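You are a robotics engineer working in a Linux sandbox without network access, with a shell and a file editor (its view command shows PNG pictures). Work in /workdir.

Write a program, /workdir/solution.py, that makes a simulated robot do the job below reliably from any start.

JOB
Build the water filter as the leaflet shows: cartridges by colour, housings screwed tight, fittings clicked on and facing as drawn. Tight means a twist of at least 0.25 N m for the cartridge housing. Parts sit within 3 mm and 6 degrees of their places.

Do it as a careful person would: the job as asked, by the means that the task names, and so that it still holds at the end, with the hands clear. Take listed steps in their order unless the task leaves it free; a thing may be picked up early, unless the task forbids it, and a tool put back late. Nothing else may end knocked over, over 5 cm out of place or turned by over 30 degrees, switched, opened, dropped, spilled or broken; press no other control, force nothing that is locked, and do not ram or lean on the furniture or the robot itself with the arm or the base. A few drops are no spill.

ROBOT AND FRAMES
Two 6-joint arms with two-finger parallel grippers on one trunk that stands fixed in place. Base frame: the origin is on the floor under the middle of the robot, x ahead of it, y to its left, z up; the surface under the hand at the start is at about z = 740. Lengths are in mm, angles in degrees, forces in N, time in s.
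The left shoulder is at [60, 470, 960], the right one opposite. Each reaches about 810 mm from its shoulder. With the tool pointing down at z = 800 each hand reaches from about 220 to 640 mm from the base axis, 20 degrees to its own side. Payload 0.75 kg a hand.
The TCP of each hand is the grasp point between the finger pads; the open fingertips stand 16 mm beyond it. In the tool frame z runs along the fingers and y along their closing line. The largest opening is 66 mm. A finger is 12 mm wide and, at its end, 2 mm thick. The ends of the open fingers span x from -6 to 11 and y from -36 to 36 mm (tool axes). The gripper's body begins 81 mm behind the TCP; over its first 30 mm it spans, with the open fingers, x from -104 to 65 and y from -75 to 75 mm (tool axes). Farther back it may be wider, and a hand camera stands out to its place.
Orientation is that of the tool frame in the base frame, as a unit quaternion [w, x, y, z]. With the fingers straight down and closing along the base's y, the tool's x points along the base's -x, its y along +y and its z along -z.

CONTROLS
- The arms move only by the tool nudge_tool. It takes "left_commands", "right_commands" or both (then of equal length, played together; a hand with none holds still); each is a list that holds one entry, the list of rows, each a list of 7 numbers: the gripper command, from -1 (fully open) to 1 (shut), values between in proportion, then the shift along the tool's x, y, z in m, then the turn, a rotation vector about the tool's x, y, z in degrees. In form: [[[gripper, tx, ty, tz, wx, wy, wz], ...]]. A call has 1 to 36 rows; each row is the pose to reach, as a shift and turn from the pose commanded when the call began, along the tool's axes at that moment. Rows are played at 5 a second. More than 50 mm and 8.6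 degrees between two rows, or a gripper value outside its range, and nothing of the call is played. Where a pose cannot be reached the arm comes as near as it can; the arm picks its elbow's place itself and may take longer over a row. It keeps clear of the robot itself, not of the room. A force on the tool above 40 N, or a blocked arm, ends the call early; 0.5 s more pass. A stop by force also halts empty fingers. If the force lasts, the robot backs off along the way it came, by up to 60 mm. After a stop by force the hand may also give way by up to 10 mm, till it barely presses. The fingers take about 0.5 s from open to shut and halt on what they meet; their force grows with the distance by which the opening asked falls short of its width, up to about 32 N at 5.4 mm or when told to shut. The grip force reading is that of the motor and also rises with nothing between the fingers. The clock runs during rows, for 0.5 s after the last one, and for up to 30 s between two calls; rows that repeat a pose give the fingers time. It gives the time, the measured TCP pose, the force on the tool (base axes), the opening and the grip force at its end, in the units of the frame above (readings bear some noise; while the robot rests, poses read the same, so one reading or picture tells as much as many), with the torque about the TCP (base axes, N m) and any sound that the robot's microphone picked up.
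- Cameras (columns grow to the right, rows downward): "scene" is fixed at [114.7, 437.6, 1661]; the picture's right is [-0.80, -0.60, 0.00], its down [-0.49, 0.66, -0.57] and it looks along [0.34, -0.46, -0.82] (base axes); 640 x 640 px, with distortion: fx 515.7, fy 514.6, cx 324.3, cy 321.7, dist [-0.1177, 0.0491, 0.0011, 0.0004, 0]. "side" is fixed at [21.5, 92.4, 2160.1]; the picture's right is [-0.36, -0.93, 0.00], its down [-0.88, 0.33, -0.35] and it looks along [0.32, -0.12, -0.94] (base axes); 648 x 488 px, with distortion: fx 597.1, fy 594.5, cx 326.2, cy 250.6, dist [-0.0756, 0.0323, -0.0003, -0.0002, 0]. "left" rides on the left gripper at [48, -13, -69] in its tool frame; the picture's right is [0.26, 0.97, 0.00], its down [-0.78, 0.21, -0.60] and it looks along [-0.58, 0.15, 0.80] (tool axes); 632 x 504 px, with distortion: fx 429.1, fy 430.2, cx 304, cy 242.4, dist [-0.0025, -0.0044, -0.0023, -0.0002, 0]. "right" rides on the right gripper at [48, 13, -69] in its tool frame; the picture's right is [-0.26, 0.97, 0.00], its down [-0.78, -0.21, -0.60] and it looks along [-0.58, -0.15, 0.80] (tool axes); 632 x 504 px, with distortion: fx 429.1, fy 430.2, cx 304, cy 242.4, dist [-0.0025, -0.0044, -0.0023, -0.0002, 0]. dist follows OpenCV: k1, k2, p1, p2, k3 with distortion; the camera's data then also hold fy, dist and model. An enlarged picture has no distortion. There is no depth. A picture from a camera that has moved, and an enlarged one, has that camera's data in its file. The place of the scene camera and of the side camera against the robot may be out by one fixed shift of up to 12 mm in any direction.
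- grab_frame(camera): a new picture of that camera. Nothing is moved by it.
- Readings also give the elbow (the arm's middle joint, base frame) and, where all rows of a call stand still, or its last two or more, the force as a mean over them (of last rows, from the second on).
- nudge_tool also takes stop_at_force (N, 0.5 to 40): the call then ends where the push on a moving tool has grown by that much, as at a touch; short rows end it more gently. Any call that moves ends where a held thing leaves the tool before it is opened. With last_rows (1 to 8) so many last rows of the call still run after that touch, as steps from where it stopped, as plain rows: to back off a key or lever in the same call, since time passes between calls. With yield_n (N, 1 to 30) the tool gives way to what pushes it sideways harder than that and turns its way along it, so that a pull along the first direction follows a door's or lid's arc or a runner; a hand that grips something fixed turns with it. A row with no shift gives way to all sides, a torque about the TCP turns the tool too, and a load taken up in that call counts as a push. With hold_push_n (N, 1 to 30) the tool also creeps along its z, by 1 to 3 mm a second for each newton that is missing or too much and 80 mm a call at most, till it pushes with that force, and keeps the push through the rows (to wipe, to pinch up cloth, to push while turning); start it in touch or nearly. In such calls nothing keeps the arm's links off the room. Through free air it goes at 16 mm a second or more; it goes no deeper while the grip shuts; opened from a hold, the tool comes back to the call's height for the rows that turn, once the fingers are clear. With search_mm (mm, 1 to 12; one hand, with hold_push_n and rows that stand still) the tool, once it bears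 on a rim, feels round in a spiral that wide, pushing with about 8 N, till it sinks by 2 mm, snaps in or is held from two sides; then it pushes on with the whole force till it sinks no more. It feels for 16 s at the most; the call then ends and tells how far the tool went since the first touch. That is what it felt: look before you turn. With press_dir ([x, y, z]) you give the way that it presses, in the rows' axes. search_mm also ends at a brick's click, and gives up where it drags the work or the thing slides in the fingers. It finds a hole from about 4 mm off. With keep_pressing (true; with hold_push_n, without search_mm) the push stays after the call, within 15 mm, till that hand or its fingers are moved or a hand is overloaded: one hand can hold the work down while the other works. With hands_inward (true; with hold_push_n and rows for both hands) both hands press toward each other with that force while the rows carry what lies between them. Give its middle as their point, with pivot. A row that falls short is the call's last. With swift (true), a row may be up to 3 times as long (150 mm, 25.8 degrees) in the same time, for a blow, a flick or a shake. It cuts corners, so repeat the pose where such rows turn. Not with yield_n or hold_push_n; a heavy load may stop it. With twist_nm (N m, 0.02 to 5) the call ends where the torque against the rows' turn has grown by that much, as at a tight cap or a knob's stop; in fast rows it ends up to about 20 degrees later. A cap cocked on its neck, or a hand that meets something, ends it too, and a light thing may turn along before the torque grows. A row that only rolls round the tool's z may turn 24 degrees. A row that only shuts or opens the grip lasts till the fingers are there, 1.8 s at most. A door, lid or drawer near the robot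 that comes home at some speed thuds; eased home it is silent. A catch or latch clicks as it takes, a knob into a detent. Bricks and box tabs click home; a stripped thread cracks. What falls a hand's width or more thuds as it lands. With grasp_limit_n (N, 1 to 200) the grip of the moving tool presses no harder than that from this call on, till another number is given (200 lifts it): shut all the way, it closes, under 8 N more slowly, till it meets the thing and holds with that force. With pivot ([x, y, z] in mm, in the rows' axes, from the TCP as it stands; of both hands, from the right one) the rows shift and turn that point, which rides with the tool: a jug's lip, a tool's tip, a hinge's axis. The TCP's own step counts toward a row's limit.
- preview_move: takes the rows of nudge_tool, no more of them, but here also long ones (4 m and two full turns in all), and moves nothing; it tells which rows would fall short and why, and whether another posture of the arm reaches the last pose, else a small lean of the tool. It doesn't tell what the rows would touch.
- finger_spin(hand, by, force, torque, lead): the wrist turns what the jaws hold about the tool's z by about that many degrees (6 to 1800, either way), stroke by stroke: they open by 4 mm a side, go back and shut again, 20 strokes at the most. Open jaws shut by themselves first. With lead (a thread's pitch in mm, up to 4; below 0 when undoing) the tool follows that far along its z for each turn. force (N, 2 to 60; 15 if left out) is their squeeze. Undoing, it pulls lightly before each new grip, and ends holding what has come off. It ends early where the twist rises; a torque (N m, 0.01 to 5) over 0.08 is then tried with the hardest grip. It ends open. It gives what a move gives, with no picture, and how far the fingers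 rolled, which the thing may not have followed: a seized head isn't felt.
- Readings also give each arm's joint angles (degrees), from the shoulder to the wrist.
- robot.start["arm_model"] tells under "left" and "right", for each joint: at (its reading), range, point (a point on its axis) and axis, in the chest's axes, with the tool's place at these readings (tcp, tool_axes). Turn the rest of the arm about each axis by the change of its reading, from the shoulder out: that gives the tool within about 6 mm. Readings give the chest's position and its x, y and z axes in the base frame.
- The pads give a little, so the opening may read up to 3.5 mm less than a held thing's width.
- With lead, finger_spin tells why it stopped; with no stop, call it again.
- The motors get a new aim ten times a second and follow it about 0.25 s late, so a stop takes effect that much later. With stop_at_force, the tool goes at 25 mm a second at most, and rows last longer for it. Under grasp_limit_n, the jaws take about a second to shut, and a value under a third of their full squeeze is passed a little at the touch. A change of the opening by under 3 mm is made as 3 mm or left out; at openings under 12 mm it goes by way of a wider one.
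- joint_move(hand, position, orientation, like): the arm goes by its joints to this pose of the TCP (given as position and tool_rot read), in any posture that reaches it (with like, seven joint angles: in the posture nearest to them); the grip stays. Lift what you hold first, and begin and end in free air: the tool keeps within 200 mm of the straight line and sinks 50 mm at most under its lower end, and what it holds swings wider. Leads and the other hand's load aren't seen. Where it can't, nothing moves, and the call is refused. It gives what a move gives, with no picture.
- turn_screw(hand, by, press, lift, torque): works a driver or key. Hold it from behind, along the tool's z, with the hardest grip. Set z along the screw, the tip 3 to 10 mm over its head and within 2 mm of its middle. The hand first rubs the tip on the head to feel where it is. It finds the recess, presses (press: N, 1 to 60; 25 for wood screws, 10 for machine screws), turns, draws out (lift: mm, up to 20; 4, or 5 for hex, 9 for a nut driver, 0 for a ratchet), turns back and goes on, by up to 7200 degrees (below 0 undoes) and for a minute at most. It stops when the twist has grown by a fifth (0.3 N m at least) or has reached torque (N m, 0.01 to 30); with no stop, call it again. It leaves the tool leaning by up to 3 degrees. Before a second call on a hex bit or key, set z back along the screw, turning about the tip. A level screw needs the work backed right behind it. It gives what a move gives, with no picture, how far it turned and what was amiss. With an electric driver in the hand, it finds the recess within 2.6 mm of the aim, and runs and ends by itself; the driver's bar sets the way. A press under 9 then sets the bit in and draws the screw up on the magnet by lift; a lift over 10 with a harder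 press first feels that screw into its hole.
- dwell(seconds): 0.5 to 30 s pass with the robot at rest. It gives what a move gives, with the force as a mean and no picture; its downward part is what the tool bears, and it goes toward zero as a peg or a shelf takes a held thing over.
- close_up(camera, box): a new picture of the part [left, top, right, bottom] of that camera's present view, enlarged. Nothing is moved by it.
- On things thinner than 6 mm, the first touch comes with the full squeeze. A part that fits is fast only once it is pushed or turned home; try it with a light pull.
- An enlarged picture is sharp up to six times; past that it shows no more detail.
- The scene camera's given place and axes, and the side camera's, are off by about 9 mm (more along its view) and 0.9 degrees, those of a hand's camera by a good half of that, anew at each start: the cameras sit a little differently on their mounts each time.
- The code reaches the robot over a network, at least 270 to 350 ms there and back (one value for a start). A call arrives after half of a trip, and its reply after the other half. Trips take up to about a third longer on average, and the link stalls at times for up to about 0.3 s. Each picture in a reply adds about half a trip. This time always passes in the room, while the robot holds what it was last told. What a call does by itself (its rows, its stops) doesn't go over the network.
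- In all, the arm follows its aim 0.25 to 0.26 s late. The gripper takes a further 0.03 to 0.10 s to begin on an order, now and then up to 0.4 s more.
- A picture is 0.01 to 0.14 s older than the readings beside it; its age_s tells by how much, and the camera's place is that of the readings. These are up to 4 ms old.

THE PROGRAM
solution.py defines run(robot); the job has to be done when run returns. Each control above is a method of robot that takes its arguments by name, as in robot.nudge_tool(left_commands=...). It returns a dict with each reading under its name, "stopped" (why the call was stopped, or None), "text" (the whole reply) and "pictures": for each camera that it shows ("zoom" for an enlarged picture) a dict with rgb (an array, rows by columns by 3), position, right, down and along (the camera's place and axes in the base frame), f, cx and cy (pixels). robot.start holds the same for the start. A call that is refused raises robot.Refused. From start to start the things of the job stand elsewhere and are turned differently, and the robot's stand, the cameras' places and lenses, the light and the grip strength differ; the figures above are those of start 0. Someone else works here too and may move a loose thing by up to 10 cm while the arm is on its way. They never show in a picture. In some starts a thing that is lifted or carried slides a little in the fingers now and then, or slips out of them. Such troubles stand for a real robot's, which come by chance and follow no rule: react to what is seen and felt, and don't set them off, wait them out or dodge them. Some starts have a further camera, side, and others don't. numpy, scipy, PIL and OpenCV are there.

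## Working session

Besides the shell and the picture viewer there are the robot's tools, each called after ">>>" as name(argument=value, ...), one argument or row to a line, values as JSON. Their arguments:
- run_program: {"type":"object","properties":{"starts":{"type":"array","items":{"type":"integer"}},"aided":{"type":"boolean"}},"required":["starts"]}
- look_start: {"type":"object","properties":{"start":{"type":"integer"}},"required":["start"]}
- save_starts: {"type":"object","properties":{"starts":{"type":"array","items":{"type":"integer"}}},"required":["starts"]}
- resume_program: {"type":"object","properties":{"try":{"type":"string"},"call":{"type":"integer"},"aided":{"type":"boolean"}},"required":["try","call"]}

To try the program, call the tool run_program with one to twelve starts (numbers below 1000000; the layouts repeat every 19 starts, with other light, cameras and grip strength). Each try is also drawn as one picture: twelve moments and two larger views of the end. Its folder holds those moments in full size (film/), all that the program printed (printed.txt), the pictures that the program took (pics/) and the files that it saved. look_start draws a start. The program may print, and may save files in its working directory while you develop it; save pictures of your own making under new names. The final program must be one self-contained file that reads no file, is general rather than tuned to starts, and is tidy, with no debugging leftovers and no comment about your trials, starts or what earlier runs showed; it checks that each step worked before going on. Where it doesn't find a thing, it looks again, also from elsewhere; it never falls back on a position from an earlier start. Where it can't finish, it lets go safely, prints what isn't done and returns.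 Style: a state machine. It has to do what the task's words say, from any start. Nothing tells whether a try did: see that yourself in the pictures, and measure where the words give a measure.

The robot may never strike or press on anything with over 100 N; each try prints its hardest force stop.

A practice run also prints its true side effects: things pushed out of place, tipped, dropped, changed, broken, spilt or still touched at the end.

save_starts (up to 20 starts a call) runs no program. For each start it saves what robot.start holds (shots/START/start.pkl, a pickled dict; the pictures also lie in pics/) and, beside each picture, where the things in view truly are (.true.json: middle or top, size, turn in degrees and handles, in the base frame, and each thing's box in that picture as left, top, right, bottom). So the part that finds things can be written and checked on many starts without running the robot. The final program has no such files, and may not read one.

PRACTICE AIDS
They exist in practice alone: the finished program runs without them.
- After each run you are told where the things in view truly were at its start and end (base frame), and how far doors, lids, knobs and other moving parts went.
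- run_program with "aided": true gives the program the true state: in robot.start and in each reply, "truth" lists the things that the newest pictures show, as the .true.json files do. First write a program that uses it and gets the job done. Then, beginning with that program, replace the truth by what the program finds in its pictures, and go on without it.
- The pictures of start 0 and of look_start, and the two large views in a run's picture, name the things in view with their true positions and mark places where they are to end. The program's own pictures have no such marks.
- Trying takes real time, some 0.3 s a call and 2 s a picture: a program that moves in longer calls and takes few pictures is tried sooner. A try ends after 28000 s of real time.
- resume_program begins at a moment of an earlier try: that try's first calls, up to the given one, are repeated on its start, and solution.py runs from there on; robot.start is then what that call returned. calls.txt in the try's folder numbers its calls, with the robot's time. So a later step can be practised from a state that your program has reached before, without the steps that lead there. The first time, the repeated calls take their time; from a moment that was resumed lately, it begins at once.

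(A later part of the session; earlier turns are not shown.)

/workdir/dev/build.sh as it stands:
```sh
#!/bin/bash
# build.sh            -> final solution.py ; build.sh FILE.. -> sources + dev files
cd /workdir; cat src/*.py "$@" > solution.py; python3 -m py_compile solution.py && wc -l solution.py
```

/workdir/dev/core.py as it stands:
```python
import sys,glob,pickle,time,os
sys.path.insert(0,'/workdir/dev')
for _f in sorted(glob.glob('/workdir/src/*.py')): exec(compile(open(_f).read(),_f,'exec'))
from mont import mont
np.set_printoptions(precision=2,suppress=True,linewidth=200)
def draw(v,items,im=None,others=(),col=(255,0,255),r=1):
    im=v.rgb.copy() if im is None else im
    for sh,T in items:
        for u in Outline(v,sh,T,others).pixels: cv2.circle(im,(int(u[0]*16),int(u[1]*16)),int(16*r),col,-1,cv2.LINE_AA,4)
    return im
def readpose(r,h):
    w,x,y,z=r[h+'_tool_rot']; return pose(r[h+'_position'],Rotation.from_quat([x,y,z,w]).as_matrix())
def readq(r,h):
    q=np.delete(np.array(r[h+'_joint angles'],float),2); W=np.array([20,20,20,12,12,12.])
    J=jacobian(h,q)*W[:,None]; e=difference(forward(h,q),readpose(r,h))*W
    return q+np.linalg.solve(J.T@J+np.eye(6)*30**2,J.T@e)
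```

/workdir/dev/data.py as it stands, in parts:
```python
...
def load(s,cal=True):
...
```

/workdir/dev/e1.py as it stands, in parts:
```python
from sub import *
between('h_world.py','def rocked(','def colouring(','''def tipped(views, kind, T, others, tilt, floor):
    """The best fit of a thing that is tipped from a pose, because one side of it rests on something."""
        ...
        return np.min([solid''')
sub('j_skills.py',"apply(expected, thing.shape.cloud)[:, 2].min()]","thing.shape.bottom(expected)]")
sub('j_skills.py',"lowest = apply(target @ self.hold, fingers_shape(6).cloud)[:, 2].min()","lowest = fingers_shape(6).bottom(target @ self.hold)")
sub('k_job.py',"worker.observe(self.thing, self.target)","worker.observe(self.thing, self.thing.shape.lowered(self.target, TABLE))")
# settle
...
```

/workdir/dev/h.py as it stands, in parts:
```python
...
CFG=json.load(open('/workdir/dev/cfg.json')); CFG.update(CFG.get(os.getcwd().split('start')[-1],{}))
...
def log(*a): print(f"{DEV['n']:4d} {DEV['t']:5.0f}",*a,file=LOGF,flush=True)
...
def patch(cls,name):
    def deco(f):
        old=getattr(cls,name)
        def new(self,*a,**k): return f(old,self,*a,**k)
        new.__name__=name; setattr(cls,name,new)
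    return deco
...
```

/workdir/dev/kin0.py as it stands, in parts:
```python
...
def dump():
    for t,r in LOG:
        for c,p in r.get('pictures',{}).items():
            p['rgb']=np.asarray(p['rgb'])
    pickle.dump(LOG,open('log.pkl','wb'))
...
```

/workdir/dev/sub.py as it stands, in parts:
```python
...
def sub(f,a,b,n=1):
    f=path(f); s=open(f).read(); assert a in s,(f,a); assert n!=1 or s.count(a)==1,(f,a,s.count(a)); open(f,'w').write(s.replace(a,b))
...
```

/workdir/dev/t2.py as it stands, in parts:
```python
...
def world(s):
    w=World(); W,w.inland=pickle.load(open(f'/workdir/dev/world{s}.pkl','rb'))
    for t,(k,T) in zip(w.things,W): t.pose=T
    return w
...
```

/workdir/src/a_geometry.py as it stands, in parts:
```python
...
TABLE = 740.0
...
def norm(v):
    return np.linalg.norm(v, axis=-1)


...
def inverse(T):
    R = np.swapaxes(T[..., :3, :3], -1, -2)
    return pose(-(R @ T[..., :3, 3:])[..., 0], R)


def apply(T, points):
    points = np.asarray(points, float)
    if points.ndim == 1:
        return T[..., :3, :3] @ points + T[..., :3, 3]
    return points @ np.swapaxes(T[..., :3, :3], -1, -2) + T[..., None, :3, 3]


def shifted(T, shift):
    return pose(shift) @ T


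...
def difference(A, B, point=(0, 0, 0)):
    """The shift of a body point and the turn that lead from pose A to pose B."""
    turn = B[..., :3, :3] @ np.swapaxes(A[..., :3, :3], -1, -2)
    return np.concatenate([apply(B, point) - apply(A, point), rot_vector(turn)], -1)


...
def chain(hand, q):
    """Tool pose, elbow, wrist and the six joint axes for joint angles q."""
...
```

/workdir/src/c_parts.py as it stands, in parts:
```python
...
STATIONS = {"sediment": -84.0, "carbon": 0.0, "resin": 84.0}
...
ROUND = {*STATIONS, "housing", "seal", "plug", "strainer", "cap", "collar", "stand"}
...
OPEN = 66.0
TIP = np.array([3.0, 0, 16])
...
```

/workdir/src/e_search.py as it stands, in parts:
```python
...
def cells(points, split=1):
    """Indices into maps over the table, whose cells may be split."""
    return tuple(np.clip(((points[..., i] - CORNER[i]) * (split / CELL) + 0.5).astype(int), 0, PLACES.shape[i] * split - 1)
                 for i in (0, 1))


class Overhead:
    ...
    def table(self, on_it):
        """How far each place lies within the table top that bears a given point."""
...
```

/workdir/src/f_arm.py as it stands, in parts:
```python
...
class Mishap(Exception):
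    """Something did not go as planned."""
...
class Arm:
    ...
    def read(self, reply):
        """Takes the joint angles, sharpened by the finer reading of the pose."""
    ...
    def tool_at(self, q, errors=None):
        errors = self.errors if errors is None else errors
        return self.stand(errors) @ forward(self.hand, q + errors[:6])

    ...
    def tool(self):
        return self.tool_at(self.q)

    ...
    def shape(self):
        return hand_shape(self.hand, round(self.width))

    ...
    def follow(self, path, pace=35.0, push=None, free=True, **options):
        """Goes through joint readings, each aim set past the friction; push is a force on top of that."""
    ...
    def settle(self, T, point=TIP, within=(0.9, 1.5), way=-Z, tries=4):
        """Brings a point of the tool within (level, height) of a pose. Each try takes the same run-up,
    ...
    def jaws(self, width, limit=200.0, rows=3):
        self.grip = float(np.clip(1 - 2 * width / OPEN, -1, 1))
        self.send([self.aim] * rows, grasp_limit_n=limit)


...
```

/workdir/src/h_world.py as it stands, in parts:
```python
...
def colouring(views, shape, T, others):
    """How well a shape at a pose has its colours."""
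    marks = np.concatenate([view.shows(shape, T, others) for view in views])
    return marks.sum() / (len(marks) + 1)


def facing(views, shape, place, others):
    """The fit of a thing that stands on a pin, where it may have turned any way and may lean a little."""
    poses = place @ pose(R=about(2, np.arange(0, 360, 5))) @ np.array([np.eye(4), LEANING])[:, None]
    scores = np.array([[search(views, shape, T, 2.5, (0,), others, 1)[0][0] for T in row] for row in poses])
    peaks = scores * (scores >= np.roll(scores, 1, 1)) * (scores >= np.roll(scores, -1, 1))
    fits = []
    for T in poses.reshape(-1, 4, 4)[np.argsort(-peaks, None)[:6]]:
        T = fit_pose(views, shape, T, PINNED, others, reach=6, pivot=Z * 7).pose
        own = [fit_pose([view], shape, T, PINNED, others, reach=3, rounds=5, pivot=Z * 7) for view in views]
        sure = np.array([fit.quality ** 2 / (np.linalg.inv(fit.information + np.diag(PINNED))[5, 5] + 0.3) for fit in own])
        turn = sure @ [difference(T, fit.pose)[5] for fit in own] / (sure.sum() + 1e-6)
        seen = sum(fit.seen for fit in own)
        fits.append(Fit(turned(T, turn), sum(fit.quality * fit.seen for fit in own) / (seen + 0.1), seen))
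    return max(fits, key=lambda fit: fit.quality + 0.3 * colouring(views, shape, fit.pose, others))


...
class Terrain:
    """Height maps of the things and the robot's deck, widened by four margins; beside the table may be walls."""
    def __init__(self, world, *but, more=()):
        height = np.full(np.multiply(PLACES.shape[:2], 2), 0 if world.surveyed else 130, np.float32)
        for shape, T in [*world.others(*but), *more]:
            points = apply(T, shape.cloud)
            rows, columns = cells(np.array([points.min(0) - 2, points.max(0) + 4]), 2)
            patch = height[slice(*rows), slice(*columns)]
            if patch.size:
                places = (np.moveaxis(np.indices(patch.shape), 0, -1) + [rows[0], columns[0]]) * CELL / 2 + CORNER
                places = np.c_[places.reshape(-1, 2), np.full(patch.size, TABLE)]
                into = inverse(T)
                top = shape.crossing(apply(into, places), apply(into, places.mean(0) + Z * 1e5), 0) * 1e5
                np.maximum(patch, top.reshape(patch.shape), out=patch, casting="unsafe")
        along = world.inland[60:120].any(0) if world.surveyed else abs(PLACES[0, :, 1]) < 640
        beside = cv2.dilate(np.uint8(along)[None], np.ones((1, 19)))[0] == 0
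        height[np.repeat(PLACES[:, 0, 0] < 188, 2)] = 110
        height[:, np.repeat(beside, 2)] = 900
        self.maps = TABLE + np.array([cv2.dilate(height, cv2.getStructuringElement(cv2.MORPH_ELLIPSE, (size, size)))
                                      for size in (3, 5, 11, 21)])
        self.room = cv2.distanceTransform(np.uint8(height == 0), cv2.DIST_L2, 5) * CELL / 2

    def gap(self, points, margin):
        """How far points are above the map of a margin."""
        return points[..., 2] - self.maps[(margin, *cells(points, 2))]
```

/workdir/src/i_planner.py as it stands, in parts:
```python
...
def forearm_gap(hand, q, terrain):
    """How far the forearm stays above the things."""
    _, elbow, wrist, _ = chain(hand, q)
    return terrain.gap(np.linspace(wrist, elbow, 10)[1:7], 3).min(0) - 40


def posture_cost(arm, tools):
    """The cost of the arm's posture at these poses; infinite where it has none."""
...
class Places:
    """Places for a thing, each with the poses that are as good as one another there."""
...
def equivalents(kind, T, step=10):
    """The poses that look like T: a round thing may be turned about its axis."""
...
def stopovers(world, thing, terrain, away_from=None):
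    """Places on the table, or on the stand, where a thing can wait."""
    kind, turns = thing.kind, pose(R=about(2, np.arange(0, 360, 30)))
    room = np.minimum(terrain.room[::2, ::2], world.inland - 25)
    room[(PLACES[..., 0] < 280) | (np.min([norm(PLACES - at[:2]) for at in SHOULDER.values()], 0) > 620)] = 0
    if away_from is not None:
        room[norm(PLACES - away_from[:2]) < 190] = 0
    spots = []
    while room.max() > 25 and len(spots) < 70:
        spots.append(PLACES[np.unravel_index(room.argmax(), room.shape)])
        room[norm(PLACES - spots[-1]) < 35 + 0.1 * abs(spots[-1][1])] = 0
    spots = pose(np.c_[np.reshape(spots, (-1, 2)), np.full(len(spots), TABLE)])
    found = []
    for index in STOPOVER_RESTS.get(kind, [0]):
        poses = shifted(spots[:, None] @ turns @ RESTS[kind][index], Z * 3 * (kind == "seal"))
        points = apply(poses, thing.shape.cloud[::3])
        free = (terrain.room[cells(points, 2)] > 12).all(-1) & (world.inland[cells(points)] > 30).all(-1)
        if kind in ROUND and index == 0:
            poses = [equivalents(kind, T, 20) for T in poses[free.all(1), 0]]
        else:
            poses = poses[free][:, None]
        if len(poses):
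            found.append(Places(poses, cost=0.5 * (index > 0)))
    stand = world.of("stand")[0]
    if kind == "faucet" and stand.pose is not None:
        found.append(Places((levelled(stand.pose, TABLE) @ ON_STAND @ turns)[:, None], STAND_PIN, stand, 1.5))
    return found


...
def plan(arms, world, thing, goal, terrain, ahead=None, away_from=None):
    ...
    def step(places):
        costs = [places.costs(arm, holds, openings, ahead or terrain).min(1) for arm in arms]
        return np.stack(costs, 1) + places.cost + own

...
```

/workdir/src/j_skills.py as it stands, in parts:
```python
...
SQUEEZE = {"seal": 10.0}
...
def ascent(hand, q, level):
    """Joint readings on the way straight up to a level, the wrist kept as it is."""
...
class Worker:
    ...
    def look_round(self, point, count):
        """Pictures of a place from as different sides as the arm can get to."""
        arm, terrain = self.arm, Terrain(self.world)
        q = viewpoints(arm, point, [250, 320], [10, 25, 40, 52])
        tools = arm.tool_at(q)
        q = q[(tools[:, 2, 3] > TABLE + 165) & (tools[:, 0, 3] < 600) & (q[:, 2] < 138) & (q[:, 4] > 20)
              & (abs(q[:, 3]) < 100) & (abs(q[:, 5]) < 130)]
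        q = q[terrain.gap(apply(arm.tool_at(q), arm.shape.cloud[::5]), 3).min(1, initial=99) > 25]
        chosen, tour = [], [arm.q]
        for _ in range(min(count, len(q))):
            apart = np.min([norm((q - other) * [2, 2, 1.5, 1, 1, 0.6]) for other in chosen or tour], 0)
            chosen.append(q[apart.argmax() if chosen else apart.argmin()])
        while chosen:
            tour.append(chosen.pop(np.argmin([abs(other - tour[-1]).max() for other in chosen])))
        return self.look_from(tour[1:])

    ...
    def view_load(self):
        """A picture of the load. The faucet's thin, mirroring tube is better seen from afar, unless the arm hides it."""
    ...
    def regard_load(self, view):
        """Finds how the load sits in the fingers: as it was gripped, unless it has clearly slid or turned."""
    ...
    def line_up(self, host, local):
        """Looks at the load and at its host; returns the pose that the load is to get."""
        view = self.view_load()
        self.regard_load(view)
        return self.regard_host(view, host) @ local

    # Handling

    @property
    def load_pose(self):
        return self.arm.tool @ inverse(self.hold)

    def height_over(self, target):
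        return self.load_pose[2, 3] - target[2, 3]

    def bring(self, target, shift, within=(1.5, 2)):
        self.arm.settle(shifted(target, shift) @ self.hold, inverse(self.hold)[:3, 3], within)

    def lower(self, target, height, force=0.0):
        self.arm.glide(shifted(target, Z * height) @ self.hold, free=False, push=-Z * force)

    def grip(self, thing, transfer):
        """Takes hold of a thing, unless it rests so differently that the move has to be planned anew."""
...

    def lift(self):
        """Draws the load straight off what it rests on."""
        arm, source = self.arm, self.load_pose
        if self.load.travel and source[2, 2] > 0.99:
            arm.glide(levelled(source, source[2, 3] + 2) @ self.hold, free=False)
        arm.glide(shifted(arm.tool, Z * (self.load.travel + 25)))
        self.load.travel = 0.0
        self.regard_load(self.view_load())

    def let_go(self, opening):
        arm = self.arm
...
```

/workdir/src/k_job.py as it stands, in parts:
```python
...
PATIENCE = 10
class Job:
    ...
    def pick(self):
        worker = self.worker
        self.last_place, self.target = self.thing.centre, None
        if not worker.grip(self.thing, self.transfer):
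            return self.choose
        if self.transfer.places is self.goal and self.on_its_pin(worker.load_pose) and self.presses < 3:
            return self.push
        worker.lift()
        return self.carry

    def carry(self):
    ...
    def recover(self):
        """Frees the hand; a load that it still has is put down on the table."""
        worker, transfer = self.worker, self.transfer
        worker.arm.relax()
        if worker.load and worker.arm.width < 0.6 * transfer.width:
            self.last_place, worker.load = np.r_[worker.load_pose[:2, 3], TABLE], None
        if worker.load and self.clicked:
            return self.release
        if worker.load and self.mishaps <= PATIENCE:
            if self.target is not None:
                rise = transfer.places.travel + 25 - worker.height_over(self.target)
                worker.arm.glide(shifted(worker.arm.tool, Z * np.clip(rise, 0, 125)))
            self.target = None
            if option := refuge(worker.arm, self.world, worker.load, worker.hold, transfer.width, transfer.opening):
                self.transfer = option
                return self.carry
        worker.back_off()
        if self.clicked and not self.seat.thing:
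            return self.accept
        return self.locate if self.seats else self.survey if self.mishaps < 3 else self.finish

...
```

```bash
cd /workdir && cat src/c_parts.py | sed -n 95,161p; cat dev/h.py | sed -n 1,170p | cut -c1-220; sed -n 186,230p dev/h.py | cut -c1-200; cat dev/lk.py dev/sub.py
```

```text
    **{name: cartridge_shape(colour) for name, colour in WRAPS.items()},
    "housing": housing_shape(),
    "gauge": gauge_shape(),
    "elbow": elbow_shape(),
    "faucet": faucet_shape(),
    "seal": Shape().lathe([(21.9, 1), (21.9, 0), (27.7, 0), (27.7, 4.6), (21.9, 4.6), (21.9, 0), (23, 0)],
                          "red", bore=21.9).finish(),
    "plug": Shape(2.0).lathe([(0, 0), (5.6, 0), (6.2, 0.6), (6.2, 9.8), (11.4, 9.8), (11.4, 18.9), (10.4, 19.9),
                              (0, 19.9)], "green").finish(),
    "strainer": Shape(2.0).lathe([(0, 0), (5.2, 0), (5.8, 0.6), (5.8, 13.3)], "any")
    .lathe([(0, 13.3), (9.8, 13.3), (9.8, 21.4), (9.3, 21.9), (4.8, 21.9), (4.8, 17)], "yellow", creases=[4]).finish(),
    "cap": Shape(2.5).lathe([(7.3, 3), (7.3, 0), (14.5, 0), (14.5, 21.3), (11, 24.8), (0, 24.8)],
                            "blue", creases=[1]).finish(),
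    "collar": Shape(2.5).lathe([(7.3, 4), (7.3, 0), (17.8, 0), (17.4, 9), (7.3, 9), (7.3, 5)],
                               "chrome", creases=[1, 2, 3, 4], bore=7.3).finish(),
    "stand": Shape().lathe([(0, 0), (35, 0), (35, 10.4), (6.7, 10.4), (6.7, 24.7), (0, 24.7)],
                           "chrome", creases=[2]).finish(),
}

ROUND = {*STATIONS, "housing", "seal", "plug", "strainer", "cap", "collar", "stand"}
FACING = {"gauge", "elbow", "faucet"}
CLICKING = FACING | {"cap"}
COUNTS = {"seal": 3, "plug": 3, "housing": 3, "collar": 2}


def resting(kind, tilt=0.0, roll=0.0, height=0.0):
    """The pose, over the origin, of a thing that rests tipped so far on a top of that height."""
    T = pose(R=about(1, tilt) @ about(2, roll))
    return SHAPES[kind].lowered(shifted(T, -apply(T, SHAPES[kind].centre)), height)


# The ways in which a thing can rest: upright first, then as (tilt, roll).
TIPPED = {
    **{name: [(90, 0)] for name in STATIONS},
    "housing": [(90, 0), (180, 0)],
    "plug": [(62, 0), (180, 0)],
    "strainer": [(72, 0), (180, 0)],
    "cap": [(90, 0), (180, 0)],
    "gauge": [(96.2, 90), (96.2, -90)],
    "elbow": [(90, 105.8), (90, -105.8), (180, 0)],
    "faucet": [(96.4, 90), (96.4, -90)],
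}
RESTS = {kind: [resting(kind, *way) for way in [(0, 0), *TIPPED.get(kind, [])]] for kind in SHAPES}
ON_STAND, STAND_PIN = pose(Z * 10.4), 14.3
LEANING = pose(Z * 1.8, about(1, 4.5))

OPEN = 66.0
TIP = np.array([3.0, 0, 16])
FINGER = np.array([(x, y, z) for z, xs, ys in (
    (16.3, (-1, 8), (0, 2)), (-30, (-17, 21), (4,)), (-30, (-9, 13), (25,)), (-47, (-24, 28), (5.5,)),
    (-47, (-20, 24), (28.5,)), (-73, (-24, 28), (8, 28.5))) for x in xs for y in ys])


@lru_cache(None)
def fingers_shape(width):
    return Shape(solids=[Hull((FINGER + Y * width / 2) * [1, sign, 1]) for sign in (1, -1)]).finish()


@lru_cache(None)
def hand_shape(hand, width):
    side = 13 if hand == "right" else -13
    return Shape(solids=fingers_shape(width).solids + [
        Hull.box((-25, 24), (-76, 76), (-100, -73)),
        Hull([(x, side + y, z) for x, z in ((56, -66), (38, -79), (68, -83), (51, -96)) for y in (-13, 13)]),
        Hull.box((-40, 55), (-24, 24), (-135, -95)),
        Hull.box((-104, -40), (-26, 26), (-140, -95)),
        Cylinder(np.eye(4), 38, -220, -135)]).finish()


# ---- dev harness
import pickle, os, time, json, sys, traceback
np.set_printoptions(precision=1,suppress=True,linewidth=220,legacy='1.25')
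CFG=json.load(open('/workdir/dev/cfg.json')); CFG.update(CFG.get(os.getcwd().split('start')[-1],{}))
LOGF=open('log.txt','a'); DEV={'n':0,'t':0,'p':0,'last':None}
def log(*a): print(f"{DEV['n']:4d} {DEV['t']:5.0f}",*a,file=LOGF,flush=True)
def overlay(v,items,name,others=()):
    im=v.rgb.copy()
    for (sh,T),col in zip(items,((255,0,255),(0,255,255),(255,255,0))):
        for u in Outline(v,sh,T,others).pixels: cv2.circle(im,(int(u[0]*16),int(u[1]*16)),14,col,-1,cv2.LINE_AA,4)
    cv2.imwrite(f"p{DEV['n']:04d}{name}.jpg",im[...,::-1],[cv2.IMWRITE_JPEG_QUALITY,88])
class Counted:
    def __init__(s,robot): s.r=robot; s.start=robot.start; s.Refused=robot.Refused
    def __getattr__(s,k):
        def f(**a):
            r=getattr(s.r,k)(**a); DEV['n']+=1; DEV['t']=r.get('time',DEV['t'])
            if 'truth' in r and r['truth']: DEV['truth']=r['truth']
            if 'left_position' in r:
                DEV['last']=r
                extra=[l[:200] for l in r['text'].split('\n') if (not l.startswith(('left','right','time','chest','truth','stop')) or 'reach' in l) and l.strip()]
                if k=='nudge_tool' and (extra or r['stopped']): log('   !!',r['stopped'] or '',*extra)
            return r
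        return f
def snapshot(job):
    w=job.worker; W=job.world
    return dict(n=DEV['n'],t=DEV['t'],arms=[{k:v for k,v in a.__dict__.items() if k!='rig'} for a in w.arms],arm=w.arms.index(w.arm),
        scene=[dict(rgb=v.rgb[:16,:16],f=v.focal[0],fy=v.focal[1],cx=v.middle[0],cy=v.middle[1],dist=v.lens,position=v.eye,right=v.pose[:3,0],down=v.pose[:3,1],along=v.pose[:3,2],size=v.size,wood=v.wood,known=w.scene_kno
        things=[(t.pose,t.travel,(t.seat.kind,t.seat.local,t.seat.thing is t) if t.seat else None) for t in W.things],inland=W.inland,base0=DEV.get('base0'),kinds=[s.kind for s in job.seats],last=getattr(job,'last_place'
def restore(robot,d):
    job=Job.__new__(Job); w=Worker.__new__(Worker); rig=Rig.__new__(Rig); rig.robot=robot; rig.clicked=False; rig.scene=View(d['scene']); rig.scene.size=d['scene']['size']; rig.scene.wood=d['scene'].get('wood',np.float32
    for a in d['arms']:
        arm=rig.arms[a['hand']]=Arm.__new__(Arm); arm.__dict__={'doubt':3.0,'wood':np.float32([.23,-.37,5]),**a,'rig':rig}
    R=Rig; globals()['Rig']=lambda robot: rig
    job.__init__(robot); globals()['Rig']=R
    job.worker.scene_known=d['scene']['known']; job.worker.arm=job.worker.arms[d['arm']]; W=job.world; W.inland=d['inland']; DEV.update(n=d['n'],t=d['t'],base0=d['base0']); job.last_place=d['last']
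    job.seats=leaflet(d['base0'])
    for t,(P,tr,k) in zip(W.things,d['things']):
        t.pose,t.travel=P,tr
        if k is not None: t.seat=min((s for s in job.seats if s.kind==k[0]),key=lambda s:norm(s.local[:3,3]-k[1][:3,3])); t.seat.thing=t if len(k)<3 or k[2] else None
    return job
def patch(cls,name):
    def deco(f):
        old=getattr(cls,name)
        def new(self,*a,**k): return f(old,self,*a,**k)
        new.__name__=name; setattr(cls,name,new)
    return deco
_best=best; _fit=fit_pose; _judge=judge; LAST={}
def fit_pose(*a,**k):
    f=_fit(*a,**k); LAST.setdefault('fits',[]).append(f); return f
def judge(*a,**k):
    f=_judge(*a,**k); LAST.setdefault('judged',[]).append(f); return f
def top(key):
    fs=LAST.pop(key,[]); return (_best(fs),len(fs)) if fs else (Fit(np.eye(4)),0)
FR=[]; LOOKS=[]
@patch(Arm,'send')
def _(old,s,aims,**o):
    a0,q0=s.aim.copy(),s.q.copy(); ok=False
    try: old(s,aims,**o); ok=True
    finally: FR.append((s.hand,DEV['n'],DEV['t'],a0,np.array(aims),q0,s.q.copy(),ok,s.force,s.torque))
@patch(Arm,'look')
def _(old,s,*a):
    LAST.clear(); LAST['view']=v=old(s,*a); w=DEV.get('worker')
    if w and w.world.surveyed: LOOKS.append(dict(n=DEV['n'],hand=s.hand,pose=v.pose,tool=s.tool,width=s.width,jpg=cv2.imencode('.jpg',v.rgb[...,::-1],[cv2.IMWRITE_JPEG_QUALITY,97])[1],wood=v.wood,focal=v.focal,middle=v.m
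    return v
@patch(Rig,'overlook')
def _(old,r,*a):
    LAST.clear(); LAST['view']=v=old(r,*a); w=DEV.get('worker'); s=w.arm
    LOOKS.append(dict(n=DEV['n'],far=True,hand=s.hand,pose=v.pose,tool=s.tool,width=s.width,jpg=cv2.imencode('.jpg',v.rgb[...,::-1],[cv2.IMWRITE_JPEG_QUALITY,97])[1],wood=v.wood,focal=v.focal,middle=v.middle,lens=v.lens,
    return v
_cs=calibrate_scene
def calibrate_scene(rig,base,oth):
    T=rig.scene.pose; ok=_cs(rig,base,oth); f=LAST['fits'][-1]; log(f'scene {ok} q{f.quality:.2f} s{f.seen:.2f}',difference(T,rig.scene.pose)); overlay(LAST['view'],[(SHAPES['base'],f.pose)],'scene'); return ok
@patch(Worker,'observe')
def _(old,s,thing,T):
    try: return old(s,thing,T)
    finally:
        fs=LAST.get('judged',[])+LAST.get('fits',[]); f,n=top('judged'); f=([g for g in fs if g.pose is thing.pose]+[f])[0]; log(f'  observe {thing.kind} q{f.quality:.2f} s{f.seen:.2f} n{n}',difference(T,f.pose,thing.sha
@patch(Worker,'observe_on_pin')
def _(old,s,thing,host,local):
    try: return old(s,thing,host,local)
    finally:
        f,vs,P=LAST.pop('facing',(None,0,0))
        if f:
            log(f'  PIN {thing.kind} q{f.quality:.2f} s{f.seen:.2f}',difference(P,f.pose)); ims=[]
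            for v in vs:
                im=v.rgb.copy()
                for u in Outline(v,thing.shape,f.pose,s.world.others(thing)).pixels: cv2.circle(im,(int(u[0]*16),int(u[1]*16)),11,(255,0,255),-1,cv2.LINE_AA,4)
                ims.append(im[:380,110:510])
            cv2.imwrite(f"p{DEV['n']:04d}pin_{thing.kind}.jpg",np.hstack(ims)[...,::-1])
_facing=facing
def facing(views,shape,P,oth):
    f=_facing(views,shape,P,oth); LAST['facing']=(f,views,P); return f
@patch(Worker,'press_seal')
def _(old,s,seal,local,F):
    high=unit(seal.pose[:3,2]*[-1,-1,0]); old(s,seal,local,F); T=s.arm.tool@pose(Z*BACK); log(f'  pressed F{F} {s.arm.hand} lean {angle(T[:3,2],-Z):.0f} line {angle(T[:3,1],high):.0f}',apply(T,TIP)-(s.world.base.pose@loc
@patch(Worker,'centre_seal')
def _(old,s,seal,local):
    M=(s.world.base.pose@local)[:3,3]; out=unit((seal.pose[:3,3]-M)*[1,1,0]); old(s,seal,local); T=s.arm.tool_at(FR[-3][6]); log(f'  centred {s.arm.hand} lean {angle(T[:3,2],-Z):.0f} line {angle(T[:3,1],out):.0f} finger 
@patch(Worker,'press_top')
def _(old,s,thing,local):
    try: old(s,thing,local)
    finally:
        top=apply(s.world.base.pose@local,Z*thing.shape.cloud[:,2].max()); k=max(range(len(FR)-7,len(FR)),key=lambda k:FR[k][8][2]); T=s.arm.tool_at(FR[k][6])
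        log(f'  topped {thing.kind} {s.arm.hand} lean {angle(T[:3,2],-Z):.0f} click {s.rig.clicked}',apply(T,TIP)-top,FR[k][8])
@patch(Worker,'regard_load')
def _(old,s,view):
    P=s.load_pose; LAST.pop('fits',0)
    try: return old(s,view)
    finally:
        q=LAST['fits'][0].quality; f,n=top('fits'); log(f'  load {s.load.kind} q{q:.2f}'+(f'/{f.quality:.2f}' if n>1 else ''),f's{f.seen:.2f}',difference(P,s.load_pose),'w',s.arm.width); overlay(view,[(s.load.shape,s.loa
@patch(Worker,'regard_host')
def _(old,s,view,host):
    P=host.pose; LAST.pop('fits',0)
    try: return old(s,view,host)
    finally:
        f,n=top('fits'); log(f'  host {host.kind} q{f.quality:.2f} s{f.seen:.2f} n{n}',difference(P,f.pose))
        if s.load: overlay(view,[(s.load.shape,s.load_pose),(host.shape,f.pose)],'look_'+s.load.kind,s.world.others(host)+[(s.load.shape,s.load_pose)])
@patch(Worker,'line_up')
def _(old,s,host,local):
    T=old(s,host,local); log('  rel',difference(T,s.load_pose)); return T
@patch(Worker,'bring')
def _(old,s,T,shift,*a):
    n=DEV['n']; old(s,T,shift,*a); log('  bring',shift,'miss',difference(shifted(T,shift),s.load_pose),'n',DEV['n']-n)
@patch(Worker,'lower')
def _(old,s,T,h,force=0.0):
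    try: old(s,T,h,force)
    finally: log(f'  lower {h:.1f} F{force}',difference(T,s.load_pose),'F',s.arm.force,'w',s.arm.width)
@patch(Arm,'jaws')
def _(old,s,w,*a,**k):
    T=s.tool; old(s,w,*a,**k); log(f'  jaws {w} -> {s.width}',difference(T,s.tool,TIP)[:3])
@patch(Worker,'push_home')
def _(old,s,T,F):
    r=old(s,T,F)
    if CFG.get('probe'):
        a=s.arm; a.relax(); H=a.tool; c=s.load_pose[:3,3]
        for d in (8,-8,0):
            a.glide(moved(H,np.r_[0,0,0,0,0,d],c),free=False); log('   twist',d,difference(H,a.tool)[3:],a.torque*100); s.regard_load(a.look())
        a.glide(H,push=Z*5); log('   pull',difference(H,a.tool)[:3],a.force); a.glide(H,free=False)
    return r
@patch(Worker,'turn')
def _(old,s,tools,pace,tw):
    n=len(tw); r=old(s,tools,pace,tw); log('  turn',r,(np.array(tw[n:])*100).round().astype(int),'F',s.arm.force,'lean',angle(tools[0,:3,2],-Z).round(),tools[0,:3,3],s.arm.tool[:3,3]-tools[0,:3,3]); return r
@patch(Arm,'seek')
def _(old,s):
    T=s.tool; old(s); log('  SEEK',difference(T,s.tool)[:3])
@patch(Worker,'poise_seal')
def _(old,s,local):
    n=DEV['n']; old(s,local); log('  poised',difference(s.world.base.pose@local,s.load_pose),DEV['n']-n,s.arm.force)
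@patch(Worker,'inspect')
def _(old,s,views,thing,T,rel):
    f,ok=old(s,views,thing,T,rel); log(f'  check {thing.kind} {ok} q{f.quality:.2f} s{f.seen:.2f}',difference(T,f.pose)); overlay(views[-1],[(thing.shape,f.pose)],'chk_'+thing.kind,s.world.others(thing)); return f,ok
@patch(World,'locate_base')
def _(old,s,views):
    T=s.base.pose; LAST.pop('judged',0); old(s,views); f,n=top('judged'); log(f'  locate q{f.quality:.2f} s{f.seen:.2f}',difference(T,f.pose),'moved' if s.base.pose is not T else '')
@patch(Job,'pick')
def _(old,s):
    t=s.transfer; log(f"TRANSFER {s.thing.kind} {t.arm.hand} from",s.thing.centre.round(),f'tilt {angle(s.thing.pose[:3,2],Z):.0f} at {apply(t.hold,TIP*.7)[2]:.0f} lean {angle((t.source@t.hold)[:3,2],-Z):.0f} w {t.width}
    return old(s)
def pack(v): return dict(pose=v.pose,screens=[(round(v.arm.width),v.screens[0][1])],hand=v.arm.hand,q=v.q,jpg=cv2.imencode('.jpg',v.rgb[...,::-1],[cv2.IMWRITE_JPEG_QUALITY,97])[1],wood=v.wood,focal=v.focal,middle=v.middl
@patch(World,'find')
def _(old,s,views,*a):
    pickle.dump(dict(views=[pack(v) for v in views],things=[(t.kind,t.pose) for t in s.things],inland=s.inland,args=a),open(f"find{DEV['n']:04d}.pkl",'wb'))
    miss=[t for t in s.things if t.pose is None]; old(s,views,*a)
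    if len(miss)<10: log('  find',[(t.kind,None if t.pose is None else t.centre.round().tolist()) for t in miss])
@patch(Job,'survey')
def _(old,s):
    r=old(s); DEV['base0']=s.world.base.pose
    log('found',[(t.kind,None if t.pose is None else t.centre.round().tolist()) for t in s.world.things]); [log(a.hand,a.errors) for a in s.worker.arms]; return r
def run(robot):
    robot=Counted(robot); log(os.getcwd())
    if CFG.get('resume'):
        job=restore(robot,pickle.load(open(CFG['resume'],'rb'))); job.survey=job.choose
    else: job=Job(robot)
    DEV['worker']=job.worker
    for name in [n for n in 'survey search choose pick carry set_down mount tighten check recover finish press release locate push accept'.split() if hasattr(job,n)]:
        def wrapped(f=getattr(job,name),name=name):
            if name=='choose':
                if CFG.get('kinds'): job.seats=[s for s in job.seats if s.kind in CFG['kinds'] or s.thing]
                pickle.dump(snapshot(job),open(f"c{DEV['n']:04d}.pkl",'wb'))
                if sum(bool(s.thing) for s in job.seats)>=CFG.get('seats',99) or DEV.get('mis',0)>=CFG.get('mishaps',99): return None
            t0=time.process_time()
            if name=='tighten': log('TIGHTEN')
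            if name in ('search','recover','press','push'): log(name.upper())
            try: return f()
            except ValueError: log('MISHAP',traceback.format_exc()); DEV['mis']=DEV.get('mis',0)+1; raise
            except Mishap as m: log('MISHAP',name,m); DEV['mis']=DEV.get('mis',0)+1; raise
            finally:
                if time.process_time()-t0>5: log('  cpu',name,round(time.process_time()-t0))
        setattr(job,name,wrapped)
    if CFG.get('resume'): job.survey=job.choose
    try: job.run()
    except Exception: log(traceback.format_exc()); print(traceback.format_exc()[-300:])
    try:
        if CFG.get('audit',1): audit(job)
    except Exception: log(traceback.format_exc())
    pickle.dump(FR,open('fr.pkl','wb')); pickle.dump(LOOKS,open('looks.pkl','wb'))
    log('END seated',sum(bool(s.thing) for s in job.seats),'mishaps',DEV.get('mis',0)); print('seated',sum(bool(s.thing) for s in job.seats),'of',len(job.seats),'calls',DEV['n'])
from core import *
def looks(run):
    out={}
    for L in pickle.load(open(glob.glob(f'/workdir/runs/{run}*/looks.pkl')[0],'rb')):
        T=L['pose']; v=View(dict(rgb=cv2.imdecode(L['jpg'],1)[...,::-1],f=L['focal'][0],fy=L['focal'][1],cx=L['middle'][0],cy=L['middle'][1],dist=L['lens'],position=T[:3,3],right=T[:3,0],down=T[:3,1],along=T[:3,2]),L.get('wood'))
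        v.screens=[(hand_shape(L['hand'],round(L['width'])) if L.get('far') else fingers_shape(round(L['width'])),L['tool'])]; v.L=L; out[L['n']]=v
    return out
def ckpt(run,n):
    d=pickle.load(open(glob.glob(f'/workdir/runs/{run}*/c{n:04d}.pkl')[0],'rb')); arms={}
    for a in d['arms']:
        arm=arms[a['hand']]=Arm.__new__(Arm); arm.__dict__=dict(a)
    W=World(); W.inland=d['inland']; seats=leaflet(d['base0'])
    for t,(P,tr,k) in zip(W.things,d['things']):
        t.pose,t.travel=P,tr
        if k is not None: t.seat=min((s for s in seats if s.kind==k[0]),key=lambda s:norm(s.local[:3,3]-k[1][:3,3])); t.seat.thing=t
    return arms,W,seats
def touching(run,c,n):
    arms,W,_=ckpt(run,c)
    for h,k,t,a0,aims,q0,q,ok,F,M in pickle.load(open(glob.glob(f'/workdir/runs/{run}*/fr.pkl')[0],'rb')):
        if k==n:
            T=arms[h].tool_at(q); P=np.vstack([s.surface(4.) for s in hand_shape(h,60).solids]); Q=apply(T,P); print('tcp',T[:3,3],'z',T[:3,2],'x',T[:3,0])
            print('table',(Q[:,2].min()-TABLE).round(1),P[Q[:,2].argmin()])
            for th in W.known():
                d=th.shape.distance(apply(inverse(th.pose),Q))
                if d.min()<25: print(th.kind,d.min().round(1),'tool pt',P[d.argmin()].round(),'world',Q[d.argmin()].round())
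            return T,W
def finds(run,n=None):
    f=sorted(glob.glob(f'/workdir/runs/{run}*/find*.pkl'))[0] if n is None else glob.glob(f'/workdir/runs/{run}*/find{n:04d}.pkl')[0]
    d=pickle.load(open(f,'rb')); views=[]
    for L in d['views']:
        L.setdefault('wood',wood_tint(cv2.imread(f"{os.path.dirname(f)}/pics/000_{L['hand']}.png")[...,::-1]))
        T=L['pose']; v=View(dict(rgb=cv2.imdecode(L['jpg'],1)[...,::-1],f=L['focal'][0],fy=L['focal'][1],cx=L['middle'][0],cy=L['middle'][1],dist=L['lens'],position=T[:3,3],right=T[:3,0],down=T[:3,1],along=T[:3,2]),L.get('wood'))
        v.screens=[(fingers_shape(w),P) for w,P in L['screens']]; views.append(v)
    W=World(); W.inland=d['inland']
    for t,(k,P) in zip(W.things,d['things']): t.pose=P
    return views,W,d['args']
def unpack(L):
    T=L['pose']; v=View(dict(rgb=cv2.imdecode(L['jpg'],1)[...,::-1],f=L['focal'][0],fy=L['focal'][1],cx=L['middle'][0],cy=L['middle'][1],dist=L['lens'],position=T[:3,3],right=T[:3,0],down=T[:3,1],along=T[:3,2]),L.get('wood'))
    v.screens=[(fingers_shape(w),P) for w,P in L['screens']]; return v
import os
def path(f): return f if f.startswith('/') else '/workdir/'+f if '/' in f else '/workdir/src/'+f
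def sub(f,a,b,n=1):
    f=path(f); s=open(f).read(); assert a in s,(f,a); assert n!=1 or s.count(a)==1,(f,a,s.count(a)); open(f,'w').write(s.replace(a,b))
def between(f,a,b,new):
    f=path(f); s=open(f).read(); assert s.count(a)==1,(a,s.count(a)); i=s.index(a); j=s.index(b,i+1) if b else len(s); open(f,'w').write(s[:i]+new+s[j:])
```

```bash
cd /workdir/dev && cat > e60.py <<'E'
from sub import *
sub('h_world.py',"    return max(fits, key=lambda fit: fit.quality + 0.3 * colouring(views, shape, fit.pose, others))",
"    return max(fits, key=lambda fit: (fit.quality - 0.35) * fit.seen / len(views) + 0.3 * colouring(views, shape, fit.pose, others))")
sub('j_skills.py',"""        q = q[terrain.gap(apply(arm.tool_at(q), arm.shape.cloud[::5]), 3).min(1, initial=99) > 25]
""","""        gap = terrain.gap(apply(arm.tool_at(q), arm.shape.cloud[::5]), 3).min(1, initial=99)
        q = q[(gap > 25) & (forearm_gap(arm.hand, q, terrain) > 25)]
""")
sub('i_planner.py',"""    _, elbow, wrist, _ = chain(hand, q)
    return terrain.gap(np.linspace(wrist, elbow, 10)[1:7], 3).min(0) - 40
""","""    _, elbow, wrist, _ = chain(hand, q)
    points = np.linspace(wrist, elbow, 10)[:7]
    walled = terrain.gap(points + np.sign(points) * Y * 25, 3) < -400
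    return np.where(walled, -400, terrain.gap(points, 3) - 40).min(0)
""")
sub('j_skills.py','''    def lift(self):
        """Draws the load straight off what it rests on."""
        arm, source = self.arm, self.load_pose
''','''    def lift(self):
        """Draws the load straight off what it rests on; returns how far it has slid in the fingers."""
        arm, source, grip = self.arm, self.load_pose, apply(self.hold, TIP / 2)
        before = inverse(self.hold)
''')
sub('j_skills.py','''        self.load.travel = 0.0
        self.regard_load(self.view_load())
''','''        self.load.travel = 0.0
        self.regard_load(self.view_load())
        return norm(difference(before, inverse(self.hold), grip)[:3])
''')
sub('j_skills.py','''    def height_over(self, target):''','''    @property
    def over_table(self):
        """Whether the load hangs just over the bare table."""
        points = apply(self.load_pose, self.load.shape.cloud)
        return points[:, 2].min() - TABLE < min(32, Terrain(self.world).gap(points, 0).min() + 1)

    def height_over(self, target):''')
sub('k_job.py','''        worker.lift()
        return self.carry
''','''        if worker.lift() > 9 and worker.over_table and self.mishaps < 3:
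            raise Mishap(f"the {self.thing.kind} has slid in the fingers")
        return self.carry
''')
sub('k_job.py','''        if worker.load and self.mishaps <= PATIENCE:
''','''        if worker.load and self.mishaps <= PATIENCE and not worker.over_table:
''')
sub('k_job.py','''        """Frees the hand; a load that it still has is put down on the table."""''','''        """Frees the hand; a load that it still has is put down on the table, if it can be, where it is."""''')
sub('i_planner.py','''        if kind in ROUND and index == 0:
            poses = [equivalents(kind, T, 20) for T in poses[free.all(1), 0]]
        else:
            poses = poses[free][:, None]
        if len(poses):
            found.append(Places(poses, cost=0.5 * (index > 0)))
''','''        if kind in ROUND and index == 0:
            poses = np.array([equivalents(kind, T, 20) for T in poses[free.all(1), 0]])
        else:
            poses = poses[free][:, None]
        if len(poses):
            inland = world.inland[cells(apply(poses[:, 0], thing.shape.centre))]
            found.append(Places(poses, cost=0.5 * (index > 0) + np.maximum(1 - inland / 160, 0) * 2))
''')
sub('i_planner.py',"return np.stack(costs, 1) + places.cost + own","return np.stack(costs, 1) + np.reshape(places.cost, (-1, 1, 1)) + own")
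E
python3 e60.py; cd ..; grep -n "def cells" -A8 src/*.py; grep -n "def table" -A28 src/e_search.py; grep -n "def difference" -A10 src/a_geometry.py; cat dev/dry.py | head -60
```

```text
src/e_search.py:66:def cells(points, split=1):
src/e_search.py-67-    """Indices into maps over the table, whose cells may be split."""
src/e_search.py-68-    return tuple(np.clip(((points[..., i] - CORNER[i]) * (split / CELL) + 0.5).astype(int), 0, PLACES.shape[i] * split - 1)
src/e_search.py-69-                 for i in (0, 1))
src/e_search.py-70-
src/e_search.py-71-
src/e_search.py-72-class Overhead:
src/e_search.py-73-    """Maps over the table of the colours that some views show at each height."""
src/e_search.py-74-
125:    def table(self, on_it):
126-        """How far each place lies within the table top that bears a given point."""
127-        wood = np.uint8(self.level(COLOURS.index("wood"), TABLE) > 0.72)
128-        wood = cv2.morphologyEx(wood, cv2.MORPH_OPEN, np.ones((5, 5)))
129-        _, labels = cv2.connectedComponents(wood)
130-        near = labels[(norm(PLACES - on_it[:2]) < 420) & (labels > 0)]
131-        top = np.isin(labels, near).astype(np.uint8)
132-        cv2.fillConvexPoly(top, cv2.convexHull(cv2.findNonZero(top)), 1)
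133-        return cv2.distanceTransform(np.pad(top, 1), cv2.DIST_L2, 5)[1:-1, 1:-1] * CELL
134-
135-    def candidates(self, kind, rest, count, free=True, floor=TABLE):
136-        """The likeliest poses of a thing that rests in a given way, as (score, pose)."""
137-        points, colours, weights = probes(kind, rest)
138-        plain = kind in ROUND and abs(RESTS[kind][rest][2, 2]) > 0.99
139-        yaws = np.arange(0, 360, 360 if plain else np.clip(350 // SHAPES[kind].size, 3, 15))
140-        size, pad = PLACES.shape[:2], int(norm(points[:, :2]).max() / CELL) + 2
141-        keys = list(zip(colours, (np.round((points[:, 2] + floor - TABLE) / 8) * 8 + TABLE)))
142-        levels = {key: np.pad(self.level(*key), pad) for key in set(keys)}
143-        scores = np.zeros((len(yaws), *size), np.float32)
144-        for score, yaw in zip(scores, yaws):
145-            offsets = np.round(points @ about(2, yaw).T / CELL).astype(int) + pad
146-            for (i, j, _), key, weight in zip(offsets, keys, weights):
147-                score += levels[key][i:i + size[0], j:j + size[1]] * weight
148-        scores *= free
149-        found, reach = [], int(min(0.6 * SHAPES[kind].size, 40) / CELL) + 1
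150-        for _ in range(count):
151-            turn, i, j = np.unravel_index(scores.argmax(), scores.shape)
152-            found.append((scores[turn, i, j],
153-                          pose(np.r_[PLACES[i, j], floor], about(2, yaws[turn])) @ RESTS[kind][rest]))
102:def difference(A, B, point=(0, 0, 0)):
103-    """The shift of a body point and the turn that lead from pose A to pose B."""
104-    turn = B[..., :3, :3] @ np.swapaxes(A[..., :3, :3], -1, -2)
105-    return np.concatenate([apply(B, point) - apply(A, point), rot_vector(turn)], -1)
106-
107-
108-def align(a, b):
109-    """The smallest rotation that takes direction a to direction b."""
110-    axis = np.cross(a, b)
111-    if norm(axis) < 1e-9:
112-        axis = np.cross(a, [0.3, 0.5, 0.8])
"""dry.py [-v] RUN.. : plans the whole job offline from a survey checkpoint"""
from lk import *
from types import SimpleNamespace as NS
def job_from(run,edit=None):
    c=sorted(int(f[-8:-4]) for f in glob.glob(f'/workdir/runs/{run}*/c0*.pkl'))[0]
    arms,W,seats=ckpt(run,c)
    if edit: edit(W); seats=leaflet(W.base.pose)
    w=Worker.__new__(Worker); w.rig=NS(clicked=False,arms=arms); w.world=W; w.arms=list(arms.values()); w.arm=w.arms[0]; w.load=None
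    old=Worker; globals_=Job.__init__.__globals__; globals_['Worker']=lambda r:w
    job=Job(None); globals_['Worker']=old; job.seats=seats; return job
def dry(job,verbose=False):
    W,w=job.world,job.worker; out=[]; n=0
    if W.missing(): return 'MISSING '+str([t.kind for t in W.missing()])
    while job.waiting:
        try: st=job.choose()
        except Mishap as m: return f'DEAD {m} '+' '.join(out)+str([t.centre.round() for t in W.of(job.seat.kind) if not t.seat and t.pose is not None])
        if st.__name__!='pick': return f'END {st.__name__} '+' '.join(out)
        t,th=job.transfer,job.thing; n+=1
        cost=Places([t.poses],t.places.travel).costs(t.arm,t.hold[None],np.array([t.opening]),Terrain(W,th,t.places.host))[0,:,0]
        T=t.poses[cost.argmin()]; seat=t.places is job.goal; l0=angle((t.source@t.hold)[:3,2],-Z); l1=angle((T@t.hold)[:3,2],-Z)
        if verbose: print(f"{th.kind:9s}{t.arm.hand:6s}",th.centre.round(),f'tilt {angle(th.pose[:3,2],Z):.0f} at {apply(t.hold,TIP*.7)[2]:.0f} lean {l0:.0f} w {t.width} ->','SEAT' if seat else 'STAND' if t.places.host else 'table',T[:3,3].round(),f'tilt {angle(T[:3,2],Z):.0f} lean {l1:.0f} cost {t.cost:.1f}')
        if not seat or t.cost>4.5: out.append(f"{th.kind[:4]}{'' if seat else '>'}{t.cost:.0f}")
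        th.pose,th.travel=T,t.places.travel
        if seat:
            th.pose=job.seat.pose(W.base.pose)
            if th.kind=='housing':
                try: a,s=w.best_stroke(th); out+=[f'stroke{len(s)}']*(len(s)<13)
                except Mishap as m: return f'DEAD {m}'
            if th.kind=='seal': th.pose=th.pose
            job.accept()
    return f'ok {n} '+' '.join(out)
if __name__=='__main__':
    v='-v' in sys.argv
    for run in [a for a in sys.argv[1:] if a!='-v']:
        t0=time.time(); print(run,int(run.split('start')[1])%19,dry(job_from(run),v),f'({time.time()-t0:.0f}s)',flush=True)
```

```bash
cd /workdir/dev && cat > e61.py <<'E'
from sub import *
sub('i_planner.py',"""    points = np.linspace(wrist, elbow, 10)[:7]
    walled = terrain.gap(points + np.sign(points) * Y * 25, 3) < -400
    return np.where(walled, -400, terrain.gap(points, 3) - 40).min(0)
""","""    return terrain.gap(np.linspace(wrist, elbow, 10)[1:7], 3).min(0) - 40
""")
sub('h_world.py',"""        beside = cv2.dilate(np.uint8(along)[None], np.ones((1, 19)))[0] == 0
""","""        beside = cv2.dilate(np.uint8(along)[None], np.ones((1, 19)))[0] == 0
        beside[[0, -1]] = True
""")
s=open('h.py').read()
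if 'TROUBLE' not in s:
    s=s.replace("def pack(v):",'''RNG=np.random.default_rng(int(os.getcwd().split('start')[-1].split('_')[0])+CFG.get('seed',0)); HAD=set()
TALLS={*STATIONS,'housing','gauge','elbow','faucet'}
@patch(Worker,'lift')
def _(old,s):
    job=DEV['job']; DEV['drop']=False; kind=s.load.kind; key=(job.seat.kind,*job.seat.local[:2,3])
    if CFG.get('trouble') and key not in HAD and kind in CFG.get('troubled',[kind]) and (job.transfer.places is job.goal or RNG.random()<0.5):
        HAD.add(key); way=CFG['trouble']
        if way=='mix': way='slide' if kind in TALLS and RNG.random()<0.5 else 'drop'
        log('TROUBLE',way,kind)
        if way=='slide':
            a=s.arm; w=a.width; a.jaws(job.transfer.opening); a.settle(shifted(a.tool,Z*15),within=(1.5,1.5),way=Z); a.jaws(0,SQUEEZE.get(kind,200.),6)
            s.load.travel-=15
        else: DEV['drop']=True
    return old(s)
@patch(Worker,'carry')
def _(old,s,t):
    if DEV.pop('drop',0):
        a=s.arm; a.follow(ascent(a.hand,a.q,a.tool[2,3]+RNG.uniform(30,80))[1:]); a.jaws(min(a.width+RNG.uniform(4,12),OPEN)); a.jaws(0,SQUEEZE.get(s.load.kind,200.),6); raise Mishap('let fall')
    return old(s,t)
def pack(v):''').replace("    DEV['worker']=job.worker\n","    DEV['worker']=job.worker; DEV['job']=job\n")
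    open('h.py','w').write(s)
E
python3 e61.py; cat par.sh sm.sh; time ./par.sh dry.py 050_start58 050_start59 050_start60 050_start61 050_start62 050_start68 049_start48 049_start49 049_start50 049_start51 049_start55 049_start66
```

```text
#!/bin/bash
# par.sh script.py a b c .. : splits the arguments over two processes
cd /workdir/dev; export OMP_NUM_THREADS=1 OPENBLAS_NUM_THREADS=1; s=$1; shift; n=$(( ($#+1)/2 ))
python3 $s ${@:1:$n} > /tmp/a 2>&1 & python3 $s ${@:$((n+1))} > /tmp/b 2>&1; wait; cat /tmp/a /tmp/b
#!/bin/bash
# sm.sh RUNPREFIX : summary of mishaps, presses and audit
for d in /workdir/runs/$1*/; do echo == $(basename $d) $(grep -h END $d/log.txt) "seal presses $(grep -c pressed $d/log.txt)" "transfers $(grep -c TRANSFER $d/log.txt)"; grep -h "MISHAP\|topped\|Error\|thud\|crack" $d/log.txt | sed 's/  */ /g' | cut -c1-120; grep -h AUDIT $d/log.txt | sed 's/[][]/ /g' | awk '{printf "%s q%s d%.1f z%s yaw %s | ", $4, substr($5,2), sqrt($7*$7+$8*$8), $9, $12} END {print ""}'; done
Still running in the background as job /tmp/bash_jobs.1000/972c9fb095a3 (pid 13354).
```

```bash
cat /tmp/bash_jobs.1000/972c9fb095a3/stdout | tail -12; cat /tmp/bash_jobs.1000/972c9fb095a3/stderr
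```

```text
050_start58 1 ok 25 seal>7 elbo>17 plug>5 elbo>7 gaug>9 fauc>10 (76s)
050_start59 2 ok 24 seal5 cap>10 stroke10 stroke10 hous>8 stroke10 elbo>8 gaug>9 fauc>10 (74s)
050_start60 3 ok 25 cap>9 stroke10 hous5 stroke10 hous>10 elbo>11 elbo>6 gaug>6 fauc>11 (102s)
050_start61 4 ok 28 seal>6 seal>6 plug>3 plug>4 hous5 stra5 elbo>14 elbo>7 gaug>10 gaug>6 fauc>9 (146s)
050_start62 5 ok 26 seal>8 seal>7 seal>8 resi>4 plug>3 stroke10 fauc>7 gaug>6 coll9 (93s)
050_start68 11 ok 26 stroke10 hous>7 hous>7 elbo>10 elbo>6 gaug>5 fauc>17 fauc>9 (139s)
049_start48 10 ok 26 seal>6 resi>3 plug>4 stroke10 elbo>14 elbo>7 gaug>7 fauc>9 (90s)
049_start49 11 ok 27 plug>5 stroke10 hous>7 hous>7 elbo>10 elbo>6 gaug>5 fauc>17 fauc>9 (152s)
049_start50 12 ok 28 seal>8 seal>8 stra>7 plug>3 stroke10 hous>7 hous>7 elbo>12 gaug>7 fauc>9 (123s)
049_start51 13 ok 23 stroke10 hous>6 elbo>8 gaug>8 fauc>10 (84s)
049_start55 17 ok 25 seal>6 resi>3 plug5 plug>7 stroke10 stroke10 elbo>8 gaug>7 fauc>11 (73s)
049_start66 9 ok 28 seal>7 elbo>17 resi>3 plug>6 stroke10 stroke10 hous>9 elbo>6 gaug>10 gaug>5 fauc>9 (107s)

real	10m30.138s
user	20m32.582s
sys	0m10.580s
```

```bash
cd /workdir && python3 - <<'E'
import json
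A={"kinds":["seal","sediment","carbon","resin","plug"]}
B={"kinds":["housing","strainer"]}
C={"kinds":["gauge","elbow","collar","cap","faucet"]}
json.dump({"mishaps":40,"trouble":"mix","63":A,"64":A,"65":B,"67":B,"69":C,"70":C,"71":C,"72":C},open('dev/cfg.json','w'))
E
dev/build.sh dev/h.py
```

```text
2805 solution.py
```

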